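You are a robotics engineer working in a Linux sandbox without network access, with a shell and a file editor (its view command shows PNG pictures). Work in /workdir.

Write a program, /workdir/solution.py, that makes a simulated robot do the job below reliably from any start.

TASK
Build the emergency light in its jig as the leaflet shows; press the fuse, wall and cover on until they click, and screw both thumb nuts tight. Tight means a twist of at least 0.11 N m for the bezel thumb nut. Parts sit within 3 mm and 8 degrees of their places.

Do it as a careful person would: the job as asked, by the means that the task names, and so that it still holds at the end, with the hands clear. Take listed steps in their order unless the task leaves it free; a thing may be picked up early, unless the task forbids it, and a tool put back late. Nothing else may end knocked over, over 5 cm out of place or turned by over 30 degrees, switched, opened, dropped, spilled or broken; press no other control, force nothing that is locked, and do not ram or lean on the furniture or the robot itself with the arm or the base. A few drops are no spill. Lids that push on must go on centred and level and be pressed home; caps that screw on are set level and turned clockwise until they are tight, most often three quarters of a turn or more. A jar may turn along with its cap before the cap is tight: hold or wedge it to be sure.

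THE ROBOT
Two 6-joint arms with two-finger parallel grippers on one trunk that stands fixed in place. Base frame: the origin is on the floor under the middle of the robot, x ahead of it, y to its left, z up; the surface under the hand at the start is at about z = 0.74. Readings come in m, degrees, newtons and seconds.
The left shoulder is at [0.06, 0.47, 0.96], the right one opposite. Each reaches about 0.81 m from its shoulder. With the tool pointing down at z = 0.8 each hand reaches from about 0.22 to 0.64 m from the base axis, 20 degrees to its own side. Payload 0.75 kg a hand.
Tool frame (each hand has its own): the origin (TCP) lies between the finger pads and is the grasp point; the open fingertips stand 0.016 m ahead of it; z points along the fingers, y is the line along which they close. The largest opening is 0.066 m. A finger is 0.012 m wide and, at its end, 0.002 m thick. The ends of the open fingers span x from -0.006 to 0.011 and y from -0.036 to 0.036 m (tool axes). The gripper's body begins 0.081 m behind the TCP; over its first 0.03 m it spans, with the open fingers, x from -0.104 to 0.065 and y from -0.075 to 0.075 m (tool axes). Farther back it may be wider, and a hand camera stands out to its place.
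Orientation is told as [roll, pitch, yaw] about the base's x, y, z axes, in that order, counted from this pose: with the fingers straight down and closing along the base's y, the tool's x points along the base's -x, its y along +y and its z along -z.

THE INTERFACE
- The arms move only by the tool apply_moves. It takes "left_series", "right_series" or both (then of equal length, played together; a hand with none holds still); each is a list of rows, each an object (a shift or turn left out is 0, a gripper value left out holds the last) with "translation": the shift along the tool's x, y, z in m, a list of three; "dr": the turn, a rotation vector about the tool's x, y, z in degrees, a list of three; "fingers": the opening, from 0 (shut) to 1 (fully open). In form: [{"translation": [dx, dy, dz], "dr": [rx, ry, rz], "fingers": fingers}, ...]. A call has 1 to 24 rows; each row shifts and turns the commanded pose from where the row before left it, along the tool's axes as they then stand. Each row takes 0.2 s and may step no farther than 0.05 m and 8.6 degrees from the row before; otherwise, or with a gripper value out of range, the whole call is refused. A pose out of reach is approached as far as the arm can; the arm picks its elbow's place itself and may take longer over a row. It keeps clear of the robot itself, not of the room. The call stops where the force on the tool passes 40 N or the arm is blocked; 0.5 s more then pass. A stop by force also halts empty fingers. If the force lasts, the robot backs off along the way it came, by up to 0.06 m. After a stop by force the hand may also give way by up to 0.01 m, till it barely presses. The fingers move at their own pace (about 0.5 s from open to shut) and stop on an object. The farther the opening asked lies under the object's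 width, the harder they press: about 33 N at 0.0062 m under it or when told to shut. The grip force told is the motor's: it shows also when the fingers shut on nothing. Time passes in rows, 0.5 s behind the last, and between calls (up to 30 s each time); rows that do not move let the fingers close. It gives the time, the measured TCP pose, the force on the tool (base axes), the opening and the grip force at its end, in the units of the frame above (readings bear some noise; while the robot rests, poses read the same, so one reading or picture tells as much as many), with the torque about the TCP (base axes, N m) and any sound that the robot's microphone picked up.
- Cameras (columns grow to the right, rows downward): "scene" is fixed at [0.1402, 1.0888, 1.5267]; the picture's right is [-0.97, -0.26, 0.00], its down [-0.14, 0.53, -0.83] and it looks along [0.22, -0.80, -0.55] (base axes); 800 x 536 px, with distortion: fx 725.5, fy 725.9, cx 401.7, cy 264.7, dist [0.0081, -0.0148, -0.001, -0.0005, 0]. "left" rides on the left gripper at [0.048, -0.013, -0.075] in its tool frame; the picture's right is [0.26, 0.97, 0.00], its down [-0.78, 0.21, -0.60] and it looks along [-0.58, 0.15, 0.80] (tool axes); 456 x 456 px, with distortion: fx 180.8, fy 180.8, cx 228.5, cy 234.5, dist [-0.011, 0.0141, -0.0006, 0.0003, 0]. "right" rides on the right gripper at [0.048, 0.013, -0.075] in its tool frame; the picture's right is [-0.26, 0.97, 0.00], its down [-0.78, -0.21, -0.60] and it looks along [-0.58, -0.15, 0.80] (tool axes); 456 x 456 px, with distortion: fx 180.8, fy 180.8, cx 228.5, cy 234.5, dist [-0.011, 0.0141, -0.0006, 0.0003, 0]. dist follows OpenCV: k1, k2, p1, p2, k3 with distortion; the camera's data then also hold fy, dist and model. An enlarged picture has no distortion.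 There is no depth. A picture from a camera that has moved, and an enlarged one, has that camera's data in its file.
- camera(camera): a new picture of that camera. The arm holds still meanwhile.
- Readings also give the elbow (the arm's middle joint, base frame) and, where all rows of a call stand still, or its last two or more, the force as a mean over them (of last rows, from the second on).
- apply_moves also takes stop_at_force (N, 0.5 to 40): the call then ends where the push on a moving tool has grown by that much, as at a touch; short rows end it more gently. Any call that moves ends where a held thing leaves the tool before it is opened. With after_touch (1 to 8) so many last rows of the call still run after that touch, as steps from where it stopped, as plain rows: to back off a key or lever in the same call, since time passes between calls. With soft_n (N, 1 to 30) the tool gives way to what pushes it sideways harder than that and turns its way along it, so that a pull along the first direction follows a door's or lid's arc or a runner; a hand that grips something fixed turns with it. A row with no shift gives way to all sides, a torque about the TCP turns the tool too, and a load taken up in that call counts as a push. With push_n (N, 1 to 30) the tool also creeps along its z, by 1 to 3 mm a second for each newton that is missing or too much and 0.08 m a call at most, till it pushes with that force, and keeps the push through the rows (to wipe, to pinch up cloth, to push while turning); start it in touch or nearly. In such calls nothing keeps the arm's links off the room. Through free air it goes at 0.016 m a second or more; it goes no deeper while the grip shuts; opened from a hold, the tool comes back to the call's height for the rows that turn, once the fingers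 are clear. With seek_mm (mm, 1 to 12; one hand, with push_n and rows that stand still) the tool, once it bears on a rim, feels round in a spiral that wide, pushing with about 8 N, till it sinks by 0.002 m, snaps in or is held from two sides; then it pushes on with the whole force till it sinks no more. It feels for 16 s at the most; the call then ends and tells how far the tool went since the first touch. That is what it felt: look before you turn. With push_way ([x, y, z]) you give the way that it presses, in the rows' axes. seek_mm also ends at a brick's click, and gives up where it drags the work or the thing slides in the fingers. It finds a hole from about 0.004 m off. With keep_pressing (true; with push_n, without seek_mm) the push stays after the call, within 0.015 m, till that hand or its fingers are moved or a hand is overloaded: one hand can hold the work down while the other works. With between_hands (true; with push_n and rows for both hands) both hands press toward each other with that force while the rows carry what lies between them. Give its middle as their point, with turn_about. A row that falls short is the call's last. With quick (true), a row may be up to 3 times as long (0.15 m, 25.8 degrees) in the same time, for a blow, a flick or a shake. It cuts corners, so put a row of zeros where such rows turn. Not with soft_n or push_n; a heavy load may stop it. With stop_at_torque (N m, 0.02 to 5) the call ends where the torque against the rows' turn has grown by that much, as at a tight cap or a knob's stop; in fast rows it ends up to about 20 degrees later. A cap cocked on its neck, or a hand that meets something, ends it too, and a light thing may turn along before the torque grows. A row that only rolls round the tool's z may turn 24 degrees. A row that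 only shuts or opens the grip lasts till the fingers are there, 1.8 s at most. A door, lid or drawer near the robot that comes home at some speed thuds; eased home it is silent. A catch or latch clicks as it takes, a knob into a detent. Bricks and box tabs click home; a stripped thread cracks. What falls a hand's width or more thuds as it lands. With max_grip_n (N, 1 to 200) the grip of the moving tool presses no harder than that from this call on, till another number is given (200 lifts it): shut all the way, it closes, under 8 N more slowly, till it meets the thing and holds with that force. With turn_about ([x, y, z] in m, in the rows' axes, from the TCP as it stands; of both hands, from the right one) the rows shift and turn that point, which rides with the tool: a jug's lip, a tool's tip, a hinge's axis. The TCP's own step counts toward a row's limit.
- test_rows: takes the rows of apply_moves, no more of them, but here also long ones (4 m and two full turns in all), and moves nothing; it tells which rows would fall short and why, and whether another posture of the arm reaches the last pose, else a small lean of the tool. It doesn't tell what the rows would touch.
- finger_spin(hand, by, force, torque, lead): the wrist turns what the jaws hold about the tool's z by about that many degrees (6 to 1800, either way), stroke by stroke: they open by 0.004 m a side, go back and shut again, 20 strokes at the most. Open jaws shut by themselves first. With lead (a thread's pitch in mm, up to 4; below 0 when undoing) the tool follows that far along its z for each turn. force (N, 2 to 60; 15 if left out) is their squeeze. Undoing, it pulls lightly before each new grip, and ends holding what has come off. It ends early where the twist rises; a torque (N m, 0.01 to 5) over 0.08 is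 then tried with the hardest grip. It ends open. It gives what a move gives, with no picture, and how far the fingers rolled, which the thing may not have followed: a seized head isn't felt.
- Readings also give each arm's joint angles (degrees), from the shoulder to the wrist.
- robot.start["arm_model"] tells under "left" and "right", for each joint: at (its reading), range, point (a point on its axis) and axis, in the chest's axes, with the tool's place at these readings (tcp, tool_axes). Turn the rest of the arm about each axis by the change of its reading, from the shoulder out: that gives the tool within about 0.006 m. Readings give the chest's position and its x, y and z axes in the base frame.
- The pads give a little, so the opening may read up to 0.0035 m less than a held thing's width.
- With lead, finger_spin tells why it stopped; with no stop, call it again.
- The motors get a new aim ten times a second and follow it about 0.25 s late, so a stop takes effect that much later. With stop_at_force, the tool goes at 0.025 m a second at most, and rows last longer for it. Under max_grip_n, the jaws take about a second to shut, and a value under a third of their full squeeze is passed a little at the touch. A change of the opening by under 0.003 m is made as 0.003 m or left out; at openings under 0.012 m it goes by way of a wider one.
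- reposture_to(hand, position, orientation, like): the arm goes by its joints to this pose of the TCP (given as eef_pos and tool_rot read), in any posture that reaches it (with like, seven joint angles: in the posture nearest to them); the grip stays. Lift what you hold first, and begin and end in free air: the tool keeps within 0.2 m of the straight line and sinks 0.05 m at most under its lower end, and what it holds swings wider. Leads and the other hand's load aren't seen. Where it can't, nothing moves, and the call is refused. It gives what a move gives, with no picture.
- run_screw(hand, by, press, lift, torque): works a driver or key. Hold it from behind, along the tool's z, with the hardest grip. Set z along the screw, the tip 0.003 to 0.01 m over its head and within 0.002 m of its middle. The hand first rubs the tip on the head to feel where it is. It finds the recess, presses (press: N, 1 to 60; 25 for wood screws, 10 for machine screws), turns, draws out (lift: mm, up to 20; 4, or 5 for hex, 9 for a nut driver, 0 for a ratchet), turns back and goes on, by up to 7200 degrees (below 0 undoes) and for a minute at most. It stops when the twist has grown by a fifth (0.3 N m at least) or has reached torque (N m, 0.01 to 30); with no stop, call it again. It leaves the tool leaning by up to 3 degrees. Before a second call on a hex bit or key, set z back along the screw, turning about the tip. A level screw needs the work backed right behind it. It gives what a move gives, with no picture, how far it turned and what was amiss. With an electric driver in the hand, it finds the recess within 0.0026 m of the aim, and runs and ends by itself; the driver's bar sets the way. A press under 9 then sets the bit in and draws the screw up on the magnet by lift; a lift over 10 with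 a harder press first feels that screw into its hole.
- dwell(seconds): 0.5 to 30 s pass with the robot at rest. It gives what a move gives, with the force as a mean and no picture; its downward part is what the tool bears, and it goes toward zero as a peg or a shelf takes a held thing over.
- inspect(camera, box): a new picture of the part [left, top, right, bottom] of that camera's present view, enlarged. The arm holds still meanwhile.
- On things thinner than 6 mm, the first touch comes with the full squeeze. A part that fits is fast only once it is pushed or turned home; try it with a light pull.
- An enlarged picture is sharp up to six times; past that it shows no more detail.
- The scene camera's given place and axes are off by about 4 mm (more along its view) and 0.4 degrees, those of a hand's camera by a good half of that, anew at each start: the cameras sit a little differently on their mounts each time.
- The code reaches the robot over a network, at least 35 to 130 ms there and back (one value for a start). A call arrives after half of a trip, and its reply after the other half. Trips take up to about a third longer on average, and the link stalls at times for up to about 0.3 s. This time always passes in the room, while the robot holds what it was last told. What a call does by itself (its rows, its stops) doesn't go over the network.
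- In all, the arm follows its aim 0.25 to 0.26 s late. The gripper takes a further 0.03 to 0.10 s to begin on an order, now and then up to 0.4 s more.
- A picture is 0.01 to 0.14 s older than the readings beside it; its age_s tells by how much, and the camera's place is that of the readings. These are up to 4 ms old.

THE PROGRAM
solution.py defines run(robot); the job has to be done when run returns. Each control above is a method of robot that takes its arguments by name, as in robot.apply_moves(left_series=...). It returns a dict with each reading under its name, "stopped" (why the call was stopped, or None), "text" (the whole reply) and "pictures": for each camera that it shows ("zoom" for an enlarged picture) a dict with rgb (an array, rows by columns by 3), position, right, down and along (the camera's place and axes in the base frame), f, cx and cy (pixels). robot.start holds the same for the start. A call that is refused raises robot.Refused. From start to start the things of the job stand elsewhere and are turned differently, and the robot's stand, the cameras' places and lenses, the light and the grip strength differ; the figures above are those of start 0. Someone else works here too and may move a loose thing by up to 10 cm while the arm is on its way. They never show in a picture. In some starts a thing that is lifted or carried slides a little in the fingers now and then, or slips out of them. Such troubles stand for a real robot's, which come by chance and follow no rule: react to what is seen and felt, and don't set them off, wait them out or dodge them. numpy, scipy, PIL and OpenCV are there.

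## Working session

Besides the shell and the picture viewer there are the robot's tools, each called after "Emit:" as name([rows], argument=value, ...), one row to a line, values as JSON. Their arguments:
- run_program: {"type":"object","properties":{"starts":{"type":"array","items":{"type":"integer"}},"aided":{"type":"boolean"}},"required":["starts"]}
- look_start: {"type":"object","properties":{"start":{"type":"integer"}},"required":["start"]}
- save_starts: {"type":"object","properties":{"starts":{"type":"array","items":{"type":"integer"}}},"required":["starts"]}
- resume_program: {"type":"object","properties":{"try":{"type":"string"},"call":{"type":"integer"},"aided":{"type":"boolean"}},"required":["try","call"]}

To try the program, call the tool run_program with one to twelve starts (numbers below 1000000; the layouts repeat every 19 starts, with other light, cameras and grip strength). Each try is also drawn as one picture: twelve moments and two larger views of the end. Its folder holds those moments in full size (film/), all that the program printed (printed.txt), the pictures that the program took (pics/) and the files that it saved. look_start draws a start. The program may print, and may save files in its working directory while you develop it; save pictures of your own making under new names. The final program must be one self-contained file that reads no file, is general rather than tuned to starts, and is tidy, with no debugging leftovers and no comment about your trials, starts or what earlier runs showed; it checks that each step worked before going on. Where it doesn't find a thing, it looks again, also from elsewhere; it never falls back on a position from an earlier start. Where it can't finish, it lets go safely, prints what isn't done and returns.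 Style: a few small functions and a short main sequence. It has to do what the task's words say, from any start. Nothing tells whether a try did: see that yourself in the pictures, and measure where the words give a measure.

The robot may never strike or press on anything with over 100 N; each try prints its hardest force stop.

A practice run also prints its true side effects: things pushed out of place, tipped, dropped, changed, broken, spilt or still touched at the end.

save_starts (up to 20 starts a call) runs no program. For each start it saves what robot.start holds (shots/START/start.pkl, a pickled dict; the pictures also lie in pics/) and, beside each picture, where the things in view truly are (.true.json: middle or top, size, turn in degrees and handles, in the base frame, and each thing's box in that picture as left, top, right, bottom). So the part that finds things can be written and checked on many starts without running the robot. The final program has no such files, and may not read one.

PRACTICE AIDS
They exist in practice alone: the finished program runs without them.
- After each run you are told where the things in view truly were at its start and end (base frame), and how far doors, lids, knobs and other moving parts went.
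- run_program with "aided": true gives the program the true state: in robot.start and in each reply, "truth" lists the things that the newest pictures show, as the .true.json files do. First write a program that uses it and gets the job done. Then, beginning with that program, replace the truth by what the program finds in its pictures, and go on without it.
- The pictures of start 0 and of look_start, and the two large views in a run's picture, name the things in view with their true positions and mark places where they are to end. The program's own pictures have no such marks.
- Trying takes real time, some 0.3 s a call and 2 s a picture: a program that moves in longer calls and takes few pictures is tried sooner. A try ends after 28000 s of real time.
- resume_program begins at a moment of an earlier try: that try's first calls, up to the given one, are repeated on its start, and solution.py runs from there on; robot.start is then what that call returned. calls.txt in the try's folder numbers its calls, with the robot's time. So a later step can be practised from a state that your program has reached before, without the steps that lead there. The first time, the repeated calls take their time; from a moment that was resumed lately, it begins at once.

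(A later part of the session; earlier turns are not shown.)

```bash
cd /workdir && cat src/h_work.py src/i_main.py
```

```text
# ---------------------------------------------------------------- looking at the work

FIRM_HOLD = spread([0.5, 0.25, 0.5], [0.7, 1, 0.7])
LOOSE_HOLD = spread([4.5, 0.5, 4], [2, 6, 2])
SLID_DOWN = spread([0, 0, 6], 0)


def look_at(bench, arm, thing, *doubts):
    """Looks whether a thing lies where it is thought to, give or take the doubts, and notes just where."""
    view = arm.look(thing.points(), 8 + 2 * max(doubts))
    return thing.observe(view, bench.around(thing), [LOOK_NOISE + spread([d, d, 0], [0, 0, d]) for d in doubts]) >= thing.clear


def look_at_work(bench, arm, points, afresh=False):
    """A view of the points, by which the jig with all that is built in it is put right for this arm's posture."""
    view, jig = arm.look(points, 25 if afresh else 12), bench.things['jig']
    held = arm.held.shape.at(arm.tcp @ arm.held.in_hand) if arm.held else NOTHING
    guess = pose(*jig.pose[:2, 3], TABLE, yaw_of(jig.pose)) if afresh else jig.pose
    doubt = spread([2.5, 2.5, 1.2], [0.3, 0.3, 1]) if afresh else spread([0.7, 0.7, 0.5], [0.15, 0.15, 0.4])
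    seen = fit(view, bench.work(), guess, carried(doubt, inv(guess) @ pose(*np.mean(points, 0))), held)
    record('work', view, bench.work(), guess, seen, held)  #DEV
    if seen.match > 0.3:
        bench.move_work(seen.pose)
    return view, seen.match > 0.3 and seen.points > 100


def look_at_held(bench, arm, view):
    """Corrects where the part sits in the fingers, be it where it was or slid a little."""
    thing = arm.held
    thing.pose, frame = arm.tcp @ thing.in_hand, inv(thing.in_hand) @ PINCH
    covs = carried(FIRM_HOLD, frame), carried(FIRM_HOLD, frame) + SLID_DOWN, carried(LOOSE_HOLD, frame)
    fits = [fit(view, thing.shape, thing.pose, cov, bench.around(thing)) for cov in covs]
    seen = fits[likeliest(fits)]
    record('held ' + thing.name, view, thing.shape, thing.pose, seen, bench.around(thing))  #DEV
    log('   held', [round(float(f.match), 2) for f in fits])  #DEV
    if seen.match > 0.7 * thing.clear:
        thing.pose, thing.in_hand = seen.pose, inv(arm.tcp) @ seen.pose


def look_at_seated(bench, arm, thing, afresh=False):
    """Notes how a part sits that has just been let go; gives its shift and turn from the seat, or None if it is not seen."""
    thing.built = False
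    view, _ = look_at_work(bench, arm, np.r_[thing.points(), moved(bench.seat(thing.name), thing.corners)], afresh)
    seat, others = bench.seat(thing.name), bench.around(thing)
    turn = pose(yaw=round(yaw_of(inv(seat) @ thing.pose) / thing.kind.period) * thing.kind.period)
    fits = [fit(view, thing.shape, seat, spread([0.4, 0.4, 0.5], 0.7), others),
            fit(view, thing.shape, raised(seat, 3), spread([0.5, 0.5, 4], 1.5), others),
            fit(view, thing.shape, thing.pose @ inv(turn), spread(2.5, 3), others)]
    seen, thing.built = fits[likeliest(fits)], True
    record('seated ' + thing.name, view, thing.shape, seat, seen, others)  #DEV
    log('   seated', [(round(float(f.match), 2), untwist(inv(seat) @ f.pose)) for f in fits])  #DEV
    log('   truth', truth_of(thing), truth_of(bench.things['chassis']))  #DEV
    if seen.match > thing.clear:
        off = untwist(inv(seat) @ seen.pose)
        thing.pose, thing.cov = seat if norm(off) < 1 else seen.pose, spread(0.5, 0.7)
        thing.missing = thing.fallen = False
        return off


def lies_on_its_back(bench, thing):
    """Looks from close by which way up a flat part lies, and takes it for that."""
    thing.lies_at(thing.pose, TABLE + 3, 4)
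    move = cheapest(all_moves(bench, thing), thing, raised(thing.pose, 50), bench.relief(thing))
    if move.arm is None:
        raise Mishap(f'no arm can reach the {thing.name}')
    bench.travel(move.arm, move.ends[0] @ move.grasp.tool, 66)
    view, others = move.arm.look(thing.points(), 14), bench.around(thing)
    fits = [fit(view, kind.shape, thing.pose, thing.cov, others, 12) for kind in thing.sides]
    side = int(np.argmax([seen.points * (seen.match - bar) for seen, bar in zip(fits, (0.4, 0.44))]))
    for kind, seen in zip(thing.sides, fits): record('side ' + thing.name, view, kind.shape, thing.pose, seen, others)  #DEV
    if fits[side].match < 0.85 * thing.clear:
        raise thing.lost('the {} is not where it was')
    thing.take_for(thing.sides[side])
    thing.pose, thing.cov = fits[side].pose, spread(1.5, 1)
    return side == 1


# ---------------------------------------------------------------- picking up and putting down

def reach_for(bench, thing, move):
    """Brings the open fingers down on both sides of a part."""
    arm, grasp, tip = move.arm, move.grasp, PINCH[:3, 3]
    thing.pose = move.ends[0]
    depth = thing.corners[:, 2].max() - (grasp.tool @ PINCH)[2, 3]

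    def hold(height=0.):
        return raised(thing.pose @ grasp.tool, height)

    bench.travel(arm, hold(depth + 40), 66)
    if not look_at(bench, arm, thing, 3, 9):
        thing.blanks.append(thing.pose)
        raise thing.lost('the {} is not where it was')
    relief, openings = bench.relief(thing), [min(opening_for(grasp) + more, 66) for more in (10, 5, 0)]
    if norm(gap_between(move.ends[0], thing.pose)) > 10 and np.isinf(strain(arm, hold(), openings[-1], 20, relief)):
        raise Mishap(f'the {thing.name} has been moved')
    opening = max(openings, key=lambda gap: min(relief.margin(moved(hold(), hand_points(gap)[0])), 4))
    arm.balks.append(hold())
    for attempt in range(3):
        arm.line(hold(min(depth, 20) + 8), opening=opening, touching=attempt > 0)
        if not look_at(bench, arm, thing, attempt) and look_at(bench, arm, thing, 6):
            continue
        arm.settle(hold(min(depth, 20) + 6), tip, 1.2, 4)
        arm.line(hold(0.5), 10)
        log('   down', opening, gap_between(hold() @ PINCH, arm.tcp @ PINCH))  #DEV
        if (arm.tcp - hold())[2, 3] < 5:
            arm.settle(hold(), tip, 0.9, 1.2, tries=3)
            look_at(bench, arm, thing, 0)
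            arm.balks.pop()
            return
    raise thing.lost('the fingers do not get down beside the {}')


def pick(bench, thing, move):
    arm, grasp = move.arm, move.grasp
    reach_for(bench, thing, move)
    slip = untwist(inv(arm.tcp @ PINCH) @ thing.pose @ grasp.tool @ PINCH)
    arm.clamp()
    log('  gripped', thing.name, 'gap %.1f' % arm.gap, 'width', grasp.width, 'slip', slip, arm.reply[arm.side + '_grip_force'])  #DEV
    if not -4.5 < arm.gap - grasp.width < 2.5:
        raise thing.lost('the fingers missed the {}')
    thing.in_hand = PINCH @ twist(slip * [1, 0, 1, 0, 1, 0]) @ inv(grasp.tool @ PINCH)
    arm.held, thing.move, thing.built, thing.blanks = thing, move._replace(ends=(thing.pose, move.ends[1])), False, []


def let_go(arm, built=False):
    thing = arm.held
    arm.press(0, PINCH[:3, 3])
    thing.pose, thing.built, arm.held = arm.tcp @ thing.in_hand, built, None
    arm.release(opening_for(thing.move.grasp))
    arm.line(raised(arm.tcp, 35), 12, touching=True)


def lower(bench, move):
    arm, thing, place = move.arm, move.arm.held, move.ends[1]
    bench.travel(arm, raised(place, 25) @ inv(thing.in_hand))
    look_at_held(bench, arm, arm.look(moved(arm.tcp @ thing.in_hand, thing.corners)))
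    arm.line(raised(place, 9) @ inv(thing.in_hand))
    arm.settle(raised(place, 8) @ inv(thing.in_hand), thing.in_hand[:3, 3], 2, 5, 80)
    arm.line(raised(place, -6) @ inv(thing.in_hand), 4)
    let_go(arm)


def set_down(bench, move):
    thing = move.arm.held
    lower(bench, move)
    thing.lies_at(thing.pose)
    if not look_at(bench, move.arm, thing, 1, 6):
        raise thing.lost('the {} did not stay where it was put')


def turn_over(bench, thing):
    """Lets a part that lies on its back tip onto its foot, or else takes it to where that can be done."""
    move = plan(bench, thing, standings(bench, thing))
    if move.arm is None:
        raise Mishap(f'no arm can turn the {thing.name} over')
    log('TURN', thing.name, move.arm.side, round(move.cost, 1), 'lean', round(np.degrees(np.arcsin(-move.grasp.tool[2, 0]))), move.ends[1][:3, 3], move.arm.chain.posture(move.ends[1] @ move.grasp.tool))  #DEV
    pick(bench, thing, move)
    lower(bench, move)


def insert(bench, move):
    """Brings the held part down into its seat; where it lands on a rim, it is rocked, and then lifted and aimed anew."""
    arm, thing = move.arm, move.arm.held
    step, size = STEPS[thing.name], max(thing.corners[:, 0].max(), 20)
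    turn = pose(yaw=yaw_of(inv(bench.seat(thing.name)) @ move.ends[1]))

    def goal(height):
        return raised(bench.seat(thing.name) @ turn, height) @ inv(thing.in_hand)

    def height():
        log('    at', gap_between(bench.seat(thing.name) @ turn, arm.tcp @ thing.in_hand), arm.reply[arm.side + '_ft_force'])  #DEV
        return (arm.tcp @ thing.in_hand - bench.seat(thing.name))[2, 3]

    def look(afresh=False):
        mouth = moved(raised(bench.seat(thing.name), step.entry), thing.corners * [1, 1, 0])
        view, seen = look_at_work(bench, arm, np.r_[moved(arm.tcp @ thing.in_hand, thing.corners), mouth], afresh)
        look_at_held(bench, arm, view)
        return seen

    bench.travel(arm, goal(step.drop + 22))
    if not look(afresh=True):
        bench.travel(arm, pose(-75) @ goal(step.drop + 40))
        if not look(afresh=True) and work_has_moved(bench, next(other for other in bench.arms if other is not arm)):
            thing.send_back()
            raise Mishap('the jig has been moved')
        bench.travel(arm, goal(step.drop + 22))
    if step.drop > step.entry + 5:
        arm.line(goal(step.drop + 6))
        arm.settle(goal(step.drop + 5), thing.in_hand[:3, 3], 1.2, 4, size)
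    inward, clicks = pose(*0.7 * unit((arm.chain.shoulder - arm.tcp[:3, 3])[:2])), arm.clicks
    for attempt in range(6):
        entered = max(step.entry - (1.3 if thing.name in PRESSES else 2.5), 1.5 + 0.25 * attempt)
        arm.line(goal(step.entry + 7), 10, touching=attempt > 0)
        look()
        arm.settle(goal(step.entry + 4), thing.in_hand[:3, 3], 1.1, 3, size, 1)
        arm.wiggle(inward @ goal(step.entry - 6), 8, 1.3 + 0.15 * attempt)
        if entered < height() < step.entry + 3:
            log('    ROCK')  #DEV
            arm.rock(goal(height()), thing.in_hand[:3, 3])
        if height() < entered and norm((arm.tcp @ thing.in_hand - bench.seat(thing.name))[:2, 3]) < 5:
            break
    else:
        if not thing.nested:
            thing.send_back()
        raise Mishap(f'the {thing.name} does not go in')
    with suppress(Mishap):
        if height() > 1:
            arm.wiggle(goal(-4), step.entry - 1, 0.5, 1 + (step.entry > 12), touching=True)
        if height() > 2 and thing.name not in PRESSES:
            log('    ROCK2')  #DEV
            arm.rock(goal(height()), thing.in_hand[:3, 3])
        for force in (5, 8):
            if height() > 1.5 and 'nut' not in thing.name:
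                arm.press(force, PINCH[:3, 3])
        if thing.name in ('fuse', 'cover') and arm.clicks == clicks:
            arm.press_to_click(PINCH[:3, 3])
    log('  INSERT', thing.name, height(), 'attempt', attempt)  #DEV
    let_go(arm, built=True)
    thing.clicked = arm.clicks > clicks


def press_home(bench, thing):
    """Presses on the middle of a part, harder and harder, until it clicks."""
    move = cheapest(all_moves(bench, thing, PRESSES[thing.name]), thing, thing.pose, bench.relief(thing))
    if move.arm is None:
        raise Mishap(f'no arm can press the {thing.name}')
    arm, tip, spot, gap = move.arm, PINCH[:3, 3], inv(thing.pose) @ move.ends[0] @ move.grasp.tool, move.grasp.width
    bench.travel(arm, raised(thing.pose @ spot, 25), gap)
    look_at_work(bench, arm, thing.points(), afresh=True)
    arm.line(raised(thing.pose @ spot, 10))
    arm.settle(raised(thing.pose @ spot, 9), tip, 1.2, 3)
    arm.line(raised(thing.pose @ spot, 0 if gap else -4), 4)
    clicks = arm.clicks
    if gap:
        arm.clamp(outward=True)
        log('    spread', arm.gap, gap_between(thing.pose @ spot @ PINCH, arm.tcp @ PINCH))  #DEV
    arm.press_to_click(tip)
    thing.clicked |= arm.clicks > clicks
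    arm.press(0, tip)
    arm.release()
    arm.line(raised(arm.tcp, 30), 12, touching=True)
    return arm


def screw_down(bench, nut):
    """Turns a nut in strokes about its stud, until it is down and the twist has grown by more than makes it tight."""
    move = plan_strokes(bench, nut)
    arm, first, sweep = move.arm, yaw_of(move.ends[0]), yaw_of(inv(move.ends[1]) @ move.ends[0])
    yaws, lead = np.linspace(first, first - sweep, 1 + int(sweep / 7.5)), np.zeros(3)

    def hold(yaw, height=0.):
        return pose(*(nut.pose[:3, 3] + lead + (0, 0, height)), yaw) @ move.grasp.tool

    def height():
        view, _ = look_at_work(bench, arm, nut.points())
        nut.observe(view, bench.around(nut), [spread(0.6, 0.15)])
        return (nut.pose - bench.seat(nut.name))[2, 3]

    nut.lies_at(nut.pose)
    reach_for(bench, nut, move)
    now = height()
    down = max(now, 0) - THREAD / 2
    for stroke in range(int(9 * 360 / sweep)):
        miss = gap_between(hold(first) @ PINCH, arm.tcp @ PINCH)[:3] + lead
        if stroke:
            arm.clamp()
            if arm.gap < move.grasp.width - 6:
                raise nut.lost('the {} is not on its stud')
        arm.trace([hold(yaw, -1.5) for yaw in yaws[1:]], touching=True)
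        nut.twists.append(arm.reply[arm.side + '_moment'][2])
        force = arm.reply[arm.side + '_grip_force'], arm.gap  #DEV
        arm.release(opening_for(move.grasp))
        lead -= 0.5 * miss
        arm.trace([hold(yaw) for yaw in yaws[-2::-1]], touching=True)
        if stroke % 2:
            now = height()
        log('  stroke', stroke, 'twist', nut.twists[-1], 'left %.1f' % (now + THREAD), 'miss', miss, force)  #DEV
        if now < down and min(nut.twists[-3:]) > np.median(nut.twists[:9]) + TIGHT:
            return arm.line(raised(arm.tcp, 35), 12, touching=True)
    raise Mishap(f'the {nut.name} does not get tight')


# ---------------------------------------------------------------- the job

def carry(bench, thing, move):
    """Takes a part to another place on the bench; tells whether there was a move to do that by."""
    if move.arm:
        log('CARRY', thing.name, move.arm.side, round(move.cost, 1), thing.pose[:2, 3], move.ends[1][:2, 3])  #DEV
        pick(bench, thing, move)
        set_down(bench, move)
    return move.arm is not None


def at_seat(bench, thing, move):
    return norm((move.ends[1] - bench.seat(thing.name))[:3, 3]) < 15


def make_room(bench, thing):
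    """Takes one other part away from the front of the jig; tells whether it could."""
    return any(carry(bench, other, out_of_the_way(bench, other))
               for other in bench.loose() if other is not thing and hindrance(bench, other.pose) > 4)


def bring_forward(bench):
    """Moves one part that the work would put out of reach; tells whether it did."""
    return any(carry(bench, thing, detour(bench, thing, seatings(bench, thing)))
               for thing in bench.loose() if in_the_shade(bench, thing))


def recover(bench, thing):
    """Finds a lost part; one that has fallen on its back is turned over."""
    for _ in range(4):
        find_again(bench, thing)
        if not (thing.fallen and thing.name in OVERTURNED and lies_on_its_back(bench, thing)):
            thing.missing = False
            return
        print(f'the {thing.name} lies upside down')
        turn_over(bench, thing)
    raise Mishap(f'the {thing.name} does not come to lie on its foot')


def fetch(bench, thing):
    """Gets a part into the hand that can seat it."""
    for lost in [t for t in bench.things.values() if t.missing]:
        recover(bench, lost)
    for _ in range(8):
        move = plan(bench, thing, seatings(bench, thing))
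        if move.arm and at_seat(bench, thing, move):
            if not bring_forward(bench):
                return pick(bench, thing, move)
        elif not carry(bench, thing, move) and not make_room(bench, thing):
            break
    raise Mishap(f'no arm can bring the {thing.name} to its place')


def in_place(off, proud=0.):
    """Whether a part is near enough to its seat, if it may stand that much higher."""
    return off is not None and norm([*off[:2], max(off[2] - proud, 0)]) < 2.4 and norm(off[3:]) < 5.5


def sits_well(bench, arm, thing, afresh=False):
    """Looks whether a part sits in its place; one that clicks is pressed until it does."""
    off = look_at_seated(bench, arm, thing, afresh)
    for _ in range(3):
        if thing.name in PRESSES and not thing.clicked and in_place(off, 4):
            off = look_at_seated(bench, press_home(bench, thing), thing)
    log('RESULT', thing.name, off, thing.clicked)  #DEV
    if thing.name in PRESSES:
        return thing.clicked or (in_place(off) and off[2] < 0.5)
    return in_place(off)


def second_look(bench, thing):
    """Whether a part that has been put in sits well after all, as seen from one arm or the other."""
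    thing.missing = True
    for arm in sorted(bench.arms, key=lambda arm: arm is not thing.move.arm):
        bench.view_of(arm, thing.points().mean(0), 150)
        if sits_well(bench, arm, thing, afresh=True):
            thing.missing = False
            return True
    return False


def fit_part(bench, thing):
    """Takes a part from wherever it is, in a hand, askew in its seat or on the bench, to its seat."""
    for arm in bench.arms:
        if arm.held and not (arm.held is thing and at_seat(bench, thing, thing.move)):
            set_down(bench, arm.held.move)
    if thing.built and second_look(bench, thing):
        return
    if all(arm.held is None for arm in bench.arms):
        fetch(bench, thing)
    checkpoint('held ' + thing.name, bench)  #DEV
    insert(bench, thing.move)
    if not sits_well(bench, thing.move.arm, thing):
        raise Mishap(f'the {thing.name} does not sit in its place')


def tighten(bench, nut):
    if nut.missing or not nut.built:
        fit_part(bench, nut)
    screw_down(bench, nut)


def back_off(bench):
    """After a mishap: notes what has been dropped, frees the empty fingers and lifts the hands."""
    for arm in bench.arms:
        thing = arm.held
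        if thing and arm.gap < thing.move.grasp.width / 3:
            thing.pose, thing.fallen, arm.held = arm.tcp @ thing.in_hand, True, None
            thing.built = norm((thing.pose - bench.seat(thing.name))[:2, 3]) < 15
            print(thing.lost('the {} has slipped out of the fingers'))
            log('DROPPED', thing.name, thing.pose[:3, 3])  #DEV
        with suppress(Mishap):
            if not arm.held:
                arm.release()
            if arm.tcp[2, 3] < 950:
                arm.line(raised(arm.tcp, 40), 12, touching=True)


def persist(bench, step, *things):
    """Tries a step again and again; tells whether it came off."""
    for _ in range(8):
        try:
            step(bench, *things)
            return True
        except (Mishap, LookupError, ValueError, cv2.error) as trouble:
            print(trouble)
            log('MISHAP', trouble)  #DEV
            back_off(bench)
    return False


def clear_away(bench):
    """Puts back what a hand still holds, and takes both hands off the work."""
    for arm in bench.arms:
        if arm.held:
            arm.held.send_back()
            set_down(bench, arm.held.move)
    for arm in bench.arms:
        bench.cross(arm, parking(arm))


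def run(robot):
    bench = Bench(robot)
    steps = [('find the jig', learn_arms), ('find the parts', take_stock)]
    steps += [(f'fit the {name}', fit_part, bench.things[name]) for name in STEPS]
    steps += [(f'tighten the {name}', tighten, bench.things[name]) for name in ('left nut', 'right nut')]
    while steps and persist(bench, *steps[0][1:]):
        checkpoint('after ' + steps[0][0], bench)  #DEV
        steps.pop(0)
    persist(bench, clear_away)
    print('Not done: ' + ', '.join(step[0] for step in steps) if steps else 'The light is built.')
```

```bash
cd /workdir && cat src/f_bench.py; cat /tmp/t63.py
```

```text
# ---------------------------------------------------------------- what stands where

TRAY = TABLE + 4
LOOK_NOISE = spread(0.4, 0.15)
MARGINS = (8, 4, 2, 1)
FRAME = ('jig', 'chassis', 'wall', 'cover', 'sink', 'bezel')


class Thing:
    """A part or fixture: its pose with the doubt in it and, while it is held, its pose in the tool's axes."""

    def __init__(self, name):
        self.name, self.built, self.blanks, self.twists = name, name == 'jig', [], []
        self.sides = [KINDS[name.split()[-1]]] + ([OVERTURNED[name]] if name in OVERTURNED else [])
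        self.take_for(self.sides[0])
        self.pose = self.cov = self.in_hand = self.level = self.move = None
        self.clicked = self.missing = self.fallen = False
        self.clear = 0.4 if name in FAINT else 0.56
        self.nested = name in KIT and KIT[name][2] is not NOTHING

    def take_for(self, kind):
        self.kind, self.shape, self.corners = kind, kind.shape, kind.shape.corners()

    def lies_at(self, T, level=None, doubt=1.5):
        """Notes that it stands near T, on the given level or on an unknown one; after a fall it may lie aslant."""
        self.pose, self.level = pose(*T[:2, 3], level or T[2, 3], yaw_of(T)), level
        rise, tilt = (4, 5) if self.fallen else (0.3 if level else 2, 0.2)
        self.cov = spread([doubt, doubt, rise], [tilt, tilt, doubt * 50 / max(20, self.corners[:, 0].max())])

    def points(self):
        return moved(self.pose, self.corners)

    def observe(self, view, others, doubts=(LOOK_NOISE,), needed=None):
        """Corrects the pose by a view, with the least of the doubts that will do; tells how well the shape was met."""
        fits = [fit(view, self.shape, self.pose, self.cov + doubt, others) for doubt in doubts]
        k = likeliest(fits)
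        record(self.name, view, self.shape, self.pose, fits[k], others)  #DEV
        if fits[k].match >= (needed or self.clear):
            self.pose, self.cov = fits[k].pose, inv(inv(self.cov + doubts[k]) + fits[k].weight)
        return fits[k].match

    def lost(self, why):
        """Notes that it has to be looked for anew."""
        self.missing = True
        return Mishap(why.format(self.name))

    def send_back(self):
        """Makes the place that it was taken from the end of its move."""
        self.move = self.move._replace(ends=self.move.ends[:1] * 2)


class Relief:
    """The height over the bench of some things at their poses, grown by each of the margins."""

    def __init__(self, poses):
        top = np.full(np.ptp(BENCH, axis=0).astype(int)[::-1], TABLE - 3, np.float32)
        faces = [face for thing, T in poses.items()
                 for face in moved(T, thing.shape.tris if len(thing.shape.tris) else [thing.corners])]
        for face in sorted(faces, key=lambda face: face[:, 2].max()):
            outline = cv2.convexHull((4 * (face[:, :2] - BENCH[0])).astype(np.int32))
            cv2.fillConvexPoly(top, outline, float(face[:, 2].max()), cv2.LINE_8, 2)
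        self.grown = {m: cv2.dilate(top, cv2.getStructuringElement(cv2.MORPH_ELLIPSE, (2 * m + 1,) * 2)) for m in MARGINS}

    def headroom(self, points, margin):
        """How far the points could sink before one comes down on something within the margin."""
        top = self.grown[margin]
        i, j = np.clip((points[:, :2] - BENCH[0]).round().astype(int), 0, np.array(top.shape[::-1]) - 1).T
        return (points[:, 2] - top[j, i]).min()

    def margin(self, points):
        return next((m for m in MARGINS if self.headroom(points, m) > m / 2), 0)


class Bench:
    """Both arms, and all that they have found."""

    def __init__(self, robot):
        self.arms = [Arm(robot, 'left'), Arm(robot, 'right')]
        self.things = {name: Thing(name) for name in ['jig', 'leaflet', 'nests', *STEPS]}

    def known(self, *but):
        return [thing for thing in self.things.values() if thing.pose is not None and thing not in but]

    def loose(self):
        return [thing for thing in self.known() if thing.name in STEPS and not thing.built]

    def seat(self, part):
        """Where a part is to end, by the pose of what it goes on."""
        base = self.things[STEPS[part].base]
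        return (base.pose if base.built else self.seat(base.name)) @ STEPS[part].seat

    def work(self):
        """The shape of the jig with all that is built in it; the small parts in it only hide its edges."""
        to_jig = inv(self.things['jig'].pose)
        return sum(((t.shape if t.name in FRAME else t.shape.hiding_only()).at(to_jig @ t.pose)
                    for t in self.known() if t.built), NOTHING)

    def move_work(self, T):
        shift = T @ inv(self.things['jig'].pose)
        for thing in self.known():
            if thing.built:
                thing.pose = shift @ thing.pose

    def relief(self, but, due=False):
        """The bench without one thing, as it is now or as it will be when that part is due."""
        earlier = list(takewhile(lambda name: name != but.name, STEPS)) if due else []
        return Relief({thing: self.seat(thing.name) if thing.name in earlier else thing.pose for thing in self.known(but)})

    def around(self, *things):
        """The shapes that may hide the given things."""
        near = [t for t in self.known(*things) if norm((t.pose - things[0].pose)[:2, 3]) < 170 and t.name != 'leaflet']
        return sum((t.shape.at(t.pose).hiding_only() for t in near), NOTHING)

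    def travel(self, arm, goal, opening=None):
        """Takes the hand up, across and down to the goal, clear of all things, after the other hand has made way."""
        for other in self.arms:
            if other is not arm and norm((other.tcp - parking(other))[:3, 3]) > 60:
                self.cross(other, parking(other))
        self.cross(arm, goal, opening)

    def cross(self, arm, goal, opening=None):
        relief, start = self.relief(arm.held), arm.tcp
        points = np.vstack(hand_points(max(arm.gap, opening or 0)))
        if arm.held:
            points = np.r_[points, moved(arm.held.in_hand, arm.held.corners)]
        floor = TABLE + (30 if len(self.known()) > 3 else 130)
        for height in np.arange(min(start[2, 3], goal[2, 3]), 1200, 15):
            ends = [arm.chain.within_reach(raised(T, max(height - T[2, 3], 0))) for T in (start, goal)]
            path = np.linspace(arm.chain.inverse(ends[0], arm.q + arm.offsets), arm.chain.posture(ends[1]), 25)
            swept = np.vstack([moved(arm.chain.forward(q)[0], points) for q in path])
            if relief.headroom(swept, 8) > 22 and swept[:, 2].min() > floor:
                break
        if ends[0][2, 3] > start[2, 3] + 2:
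            arm.line(ends[0], 30)
        arm.regain_aim()
        arm.swing(ends[1], opening)
        if ends[1][2, 3] > goal[2, 3] + 2:
            arm.line(goal, 30)

    def view_of(self, arm, point, distance, turn=0., lean=0.):
        self.travel(arm, arm.viewpoint(np.array(point, float), distance, turn, lean), 66)

    def survey(self, arm, spots):
        """Views of the bench around the spots, each with the joint angles that it was taken at."""
        views = []
        for x, y in spots:
            self.view_of(arm, (x, y, TRAY), 290, -0.8 * arm.chain.bearing((x, y)))
            for box in ([48, 10, 238, 200], [218, 10, 408, 200]):
                views.append((arm.zoom(box), arm, arm.q))
        return views


def parking(arm):
    return tool(300, np.sign(arm.chain.shoulder[1]) * 420, 980)


# ---------------------------------------------------------------- finding things

def best_views(views, T, count=2):
    """The views that have the pose T nearest to their middle."""
    def offside(view):
        return abs(view.pixels(moved(inv(view.camera) @ T, [0, 0, 10])) - view.size / 2).max()
    return sorted((view for view in views if offside(view) < 225), key=offside)[:count]


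def locate(bench, survey, thing, yaws=None, needed=0.39):
    """Finds a thing in the survey, and takes its edges out of it."""
    def trial(score, T):
        thing.lies_at(T, doubt=2.5)
        matches = [thing.observe(view, bench.around(thing), [spread(1, 0.3)], needed) for view in best_views(survey.views, T)]
        return max(matches, default=0), score, thing.pose, thing.cov

    def rough_match(T):
        return sum(fit(view, thing.shape, T, spread([1.5, 1.5, 1], [0.3, 0.3, 1]), bench.around(thing), tolerance=1).match
                   for view in best_views(survey.views, thing.pose, 3))

    found = survey.search(thing.shape, yaws or (0, 1 if thing.kind.period == ROUND else thing.kind.period), 3)
    trials = [trial(score, T) for score, T in found]
    log('locate', thing.name, [(round(float(m), 2), round(float(s), 2), *T[:3, 3].round().tolist()) for m, s, T, _ in trials])  #DEV
    match, _, thing.pose, thing.cov = max(trials, key=lambda t: t[0] + t[1])
    if match < needed:
        thing.pose = None
        return False
    if thing.kind.period == 360 and not yaws:
        log('  flip', [round(float(rough_match(T)), 2) for T in (thing.pose, thing.pose @ pose(yaw=180))])  #DEV
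        trial(0, max(thing.pose, thing.pose @ pose(yaw=180), key=rough_match))
    survey.erase(thing.points())
    return True


def sight(arm, q, view, thing, doubt, others=NOTHING):
    """Fits a thing in a view and keeps that for the calibration."""
    seen = fit(view, thing.shape, thing.pose, doubt, others)
    record('sight ' + thing.name, view, thing.shape, thing.pose, seen, others)  #DEV
    if seen.match > 0.42 and seen.points > 60:
        arm.sightings.append((q, thing, seen._replace(pose=inv(view.camera) @ seen.pose)))


def find_jig(bench, arm, spots):
    """The jig's pose as the arm sees it before its readings are corrected."""
    jig = bench.things['jig']
    for x, y in spots:
        bench.view_of(arm, (x, y, TRAY), 330)
        view = arm.zoom([88, 0, 368, 280])
        fits = [fit(view, jig.shape, T @ pose(yaw=turn), spread([5, 5, 12], 4))
                for _, T in Survey([view]).search(jig.shape, (0, 180), 2) for turn in (0, 180)]
        log('jig', [round(float(f.match), 2) for f in fits])  #DEV
        seen = max(fits, key=lambda f: f.match)
        if seen.match > 0.52:
            arm.sightings.append((arm.q, jig, seen._replace(pose=inv(view.camera) @ seen.pose)))
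            return seen.pose
    raise Mishap('the jig is not to be seen')


def learn_arms(bench):
    """Finds the jig, and from several views of it and of the fingers the errors in each arm's readings."""
    jig = bench.things['jig']
    spots = [(x, y) for y in (-30, -170, 110) for x in (490, 390, 590)]
    for count, arm in enumerate(bench.arms, 1):
        jig.lies_at(find_jig(bench, arm, spots), TABLE)
        for opening in (16, 66):
            arm.release(opening)
            view = arm.zoom([128, 130, 328, 330])
            view.camera, view.fingers = np.eye(4), NOTHING
            arm.finger_fits.append(fit(view, finger_shape(arm.gap), inv(arm.told_mount), spread(2.5, 0.3)))
        for distance, turn, lean in [(260, 0, 0), (300, 0, -10), (220, -70, 0), (170, 0, 30), (200, 70, 0), (200, 130, 0)]:
            calibrate(bench.arms[:count])
            bench.view_of(arm, jig.pose[:3, 3] + (0, 0, 12), distance, turn, lean)
            view = arm.look(jig.points(), 20)
            sight(arm, arm.q, view, jig, spread(4, 1.5))
        calibrate(bench.arms[:count])
        spots.insert(0, jig.pose[:2, 3])


def find_kit(bench, survey):
    """Finds the tray of small parts by the pattern that they stand in."""
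    things, nests, yaw = {name: bench.things[name] for name in KIT}, bench.things['nests'], yaw_of(bench.things['jig'].pose)
    pattern = sum((things[name].shape.at(pose(x, y)) for name, (x, y, _) in KIT.items()), NOTHING)
    for yaws in ((yaw - 25, yaw + 25), (yaw + 25, yaw + 335)):
        for _, T in survey.search(pattern + nests.shape, yaws, 4, fine=True):
            fits = [fit(view, pattern, T, spread([3, 3, 2], [0.4, 0.4, 1.5])) for view in best_views(survey.views, T, 3)]
            seen = max(fits, key=lambda f: f.match * min(f.points, 500), default=None)
            log('kit', [(round(float(f.match), 2), f.points) for f in fits], T[:3, 3], yaw_of(T))  #DEV
            if seen and seen.match > 0.38:
                nests.lies_at(seen.pose, TRAY)
                for name, (x, y, _) in KIT.items():
                    things[name].lies_at(nests.pose @ pose(x, y), TRAY)
                    survey.erase(things[name].points())
                return


def find_leaflet(bench, views):
    """Finds the leaflet, which stands behind the jig, by its lower edge."""
    leaflet, jig = bench.things['leaflet'], bench.things['jig'].pose
    behind = Survey(views, jig[:2, 3] + np.array([[-100, -450], [400, 450]]))
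    found = behind.search(leaflet.shape, (yaw_of(jig) - 21, yaw_of(jig) + 21), 12)
    log('leaflet', [(round(float(s), 2), *(inv(jig) @ T)[:2, 3].round().tolist(), round(yaw_of(T))) for s, T in found])  #DEV
    leaflet.lies_at(next((T for _, T in found if 130 < (inv(jig) @ T)[1, 3] < 280), jig @ pose(0, 150)), TABLE)


def survey_all(bench, shift=0):
    shots = []
    for arm, (inner, outer) in zip(bench.arms[::-1], [(-130, -360), (100, 310)]):
        spots = [(620, inner), (470, inner), (320, inner), (320, outer), (470, outer), (620, outer)]
        shots += bench.survey(arm, np.add(spots, shift))
    return shots


def take_stock(bench):
    """Looks the bench over for all the parts, and from other places again while one is not found."""
    shots = []
    for shift in (0, 35, -35):
        shots += survey_all(bench, shift)
        checkpoint('shots', bench, shots)  #DEV
        sort_out(bench, shots)
        unseen = [thing.name for thing in bench.things.values() if thing.pose is None]
        if not unseen:
            return
    raise Mishap('not to be seen: ' + ', '.join(unseen))


def sort_out(bench, shots):
    things, views = bench.things, [view for view, _, _ in shots]
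    survey = Survey(views)
    survey.erase(things['jig'].points())
    for name in ('chassis', 'wall', 'cover'):
        locate(bench, survey, things[name])
    find_kit(bench, survey)
    for thing in bench.known(things['jig'], things['nests']):
        thing.level = TRAY
        for view, arm, q in shots:
            if best_views([view], thing.pose):
                sight(arm, q, view, thing, spread(2, [0.3, 0.3, 1]), bench.around(thing))
    calibrate(bench.arms)
    for view, arm, q in shots:
        view.camera = arm.chain.forward(q + arm.offsets)[0] @ arm.mount
    find_leaflet(bench, views)
    survey = Survey(views)
    for thing in bench.known():
        thing.lies_at(thing.pose, thing.level)
        survey.erase(thing.points())
    for name in ('sink', 'bezel', 'left cup', 'right cup', 'left led', 'right led', 'lens'):
        locate(bench, survey, things[name])


def spot_again(bench, thing, last, views, area):
    """Finds a thing among the others, turned much as it was or else any way; after a fall, on either side."""
    survey = Survey(views, area)
    for other in bench.known(bench.things['nests']):
        survey.erase(other.points(), 2)
    for blank in thing.blanks[1:]:
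        survey.erase(moved(blank, thing.corners), 2)
    for side in thing.sides[:1 + thing.fallen]:
        thing.take_for(side)
        if locate(bench, survey, thing, (yaw_of(last) - 40, yaw_of(last) + 41)) or locate(bench, survey, thing):
            return True
    return False


def find_again(bench, thing):
    """Looks for a thing around its last place, and then all over the bench."""
    last, thing.pose, thing.built = (thing.blanks + [thing.pose])[0], None, False
    arm, (x, y) = min(bench.arms, key=lambda arm: norm(arm.chain.shoulder - last[:3, 3])), last[:2, 3].round()
    for shift in (None, 30, -30):
        shots = bench.survey(arm, [(x + 60, y), (x - 60, y)]) if shift is None else survey_all(bench, shift)
        checkpoint('again%d' % SPY.n, bench, shots)  #DEV
        area = np.clip([(x - 150, y - 150), (x + 150, y + 150)], *BENCH) if shift is None else BENCH
        if spot_again(bench, thing, last, [view for view, _, _ in shots], area):
            return
    thing.pose = last
    raise Mishap(f'the {thing.name} is not to be seen')


def work_has_moved(bench, arm):
    """Looks for the jig from above; where it stands elsewhere, all that is built in it is taken to have gone along."""
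    jig = bench.things['jig']
    bench.view_of(arm, jig.pose[:3, 3], 380)
    view, yaw = arm.zoom([88, 0, 368, 280]), yaw_of(jig.pose)
    guesses = [jig.pose] + [T for _, T in Survey([view]).search(jig.shape, (yaw - 40, yaw + 41), 2)]
    fits = [fit(view, bench.work(), T, spread([4, 4, 2], [0.3, 0.3, 2])) for T in guesses]
    seen, before = fits[likeliest(fits)], jig.pose
    record('jig again', view, bench.work(), before, seen, NOTHING)  #DEV
    if seen.match > 0.4:
        bench.move_work(seen.pose)
    return norm(gap_between(before, jig.pose)) > 10
exec(open('/workdir/dev/lib2.py').read())
QUIET=True
def pic(run,k):
    j=json.load(open('/workdir/runs/%s/pics/%d_zoom.json'%(run,k))); im=cv2.imread('/workdir/runs/%s/pics/%d_zoom.png'%(run,k))[...,::-1]
    return View(dict(j,rgb=np.ascontiguousarray(im)),camera_pose(j))
def side(v,t,T):
    t.lies_at(T,T[2,3],4)
    fits=[fit(v,k.shape,t.pose,t.cov,NOTHING,12) for k in t.sides]
    return fits,int(np.argmax([seen.points * (seen.match - bar) for seen, bar in zip(fits, (0.4, 0.44))]))
rng=np.random.default_rng(0)
if sys.argv[1]=='a':
  for run,name,ks in (('055_start124','sink',(461,463,475)),('050_start105','lens',(590,592,610,612))):
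    t=Thing(name); t.fallen=True
    for k in ks:
        v=pic(run,k); T=Survey([v]).search(t.shape,(0,180),1)[0][1]
        for rep in range(4):
            fits,s=side(v,t,pose(*rng.normal(0,2,3))@T)
            print(k,s,[round(float(f.match),2) for f in fits],fits[s].pose[:3,3],untwist(pose(yaw=-yaw_of(fits[s].pose))@fits[s].pose)[3:5])
else:
  for name in ('lens','sink','bezel'):
    t=Thing(name); t.fallen=True; out=[]
    for run,k,nm,m,n,path in fits_named(lambda nm,m,n: nm==name and m>.4,'04[78]_*'):
        v,d=loadfit(path)
        if not 125<norm((v.camera-d['pose'])[:3,3])<190: continue
        fits,s=side(v,t,pose(*rng.normal(0,2,3))@d['pose']); e=untwist(inv(d['pose'])@fits[0].pose)
        out.append('%s%.2f:%.2f(%.0f,%.0f)'%('WRONG '*s,fits[0].match,fits[1].match,norm(e[:3]),norm(e[3:])))
    print(name,len(out),'  '.join(out),flush=True)
```

```bash
cd /workdir && sed -i 's/zip(fits, (0.4, 0.44))/zip(fits, (0.4, 0.52))/' src/h_work.py && export OMP_NUM_THREADS=1 OPENBLAS_NUM_THREADS=1 && sed -i 's/(0.4, 0.44)/(0.4, 0.52)/' /tmp/t63.py && (timeout 200 python /tmp/t63.py a | cut -c1-120) ; dev/final.sh && awk 'length>130' solution.py | wc -l && grep -n "DEV\|log(\|record(\|checkpoint\|truth\|open(" solution.py; python -m pyflakes solution.py 2>/dev/null; wc -l solution.py; cp solution.py /tmp/final_057.py; rm -rf /tmp/src_057; cp -r src /tmp/src_057; md5sum solution.py
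```

```text
461 0 [0.82, 0.95] [270.59 184.09 747.19] [2.88 4.94]
461 0 [0.82, 0.95] [270.59 184.09 747.19] [2.87 4.93]
461 0 [0.82, 0.95] [270.6  184.1  747.18] [2.9  4.92]
461 0 [0.82, 0.95] [270.59 184.09 747.19] [2.88 4.94]
463 0 [0.8, 0.97] [270.6  183.9  747.73] [3.09 4.99]
463 0 [0.8, 0.97] [270.6  183.9  747.74] [3.06 4.99]
463 0 [0.8, 0.97] [270.6  183.91 747.73] [3.09 4.98]
463 0 [0.8, 0.97] [270.61 183.89 747.74] [3.03 4.98]
475 0 [0.76, 0.96] [270.45 183.97 747.24] [3.14 5.07]
475 0 [0.76, 0.96] [270.44 183.96 747.25] [3.15 5.08]
475 0 [0.76, 0.96] [270.44 183.96 747.25] [3.15 5.08]
475 0 [0.76, 0.96] [270.44 183.97 747.25] [3.16 5.07]
590 0 [0.83, 0.69] [292.74  89.   739.06] [-1.36 -1.5 ]
590 0 [0.83, 0.58] [292.74  89.   739.06] [-1.38 -1.5 ]
590 0 [0.83, 0.7] [292.74  89.   739.06] [-1.37 -1.5 ]
590 0 [0.84, 0.71] [292.74  89.02 739.09] [-1.35 -1.51]
592 0 [0.83, 0.61] [291.65  88.64 739.17] [-1.81 -1.27]
592 0 [0.83, 0.61] [291.66  88.64 739.16] [-1.83 -1.27]
592 0 [0.83, 0.61] [291.66  88.64 739.16] [-1.83 -1.27]
592 0 [0.82, 0.59] [291.66  88.62 739.14] [-1.86 -1.25]
610 1 [0.6, 0.89] [324.93  81.09 740.78] [-1.67 -0.63]
610 1 [0.59, 0.89] [324.93  81.09 740.77] [-1.67 -0.63]
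610 1 [0.59, 0.89] [324.94  81.1  740.79] [-1.71 -0.65]
610 1 [0.6, 0.89] [324.93  81.09 740.78] [-1.65 -0.63]
612 1 [0.55, 0.93] [324.27  81.15 741.38] [-1.48 -0.99]
612 1 [0.61, 0.93] [324.27  81.14 741.37] [-1.47 -0.99]
612 1 [0.61, 0.93] [324.27  81.15 741.38] [-1.47 -1.  ]
612 1 [0.61, 0.93] [324.27  81.13 741.35] [-1.5  -0.97]
0
145:        self.tone = cv2.GaussianBlur(np.log(self.rgb.astype(np.float32) + 25), (0, 0), max(0.8, self.f / 800))
1831 solution.py
c83922f6154c16bd5988e142aaa9494a  solution.py
```

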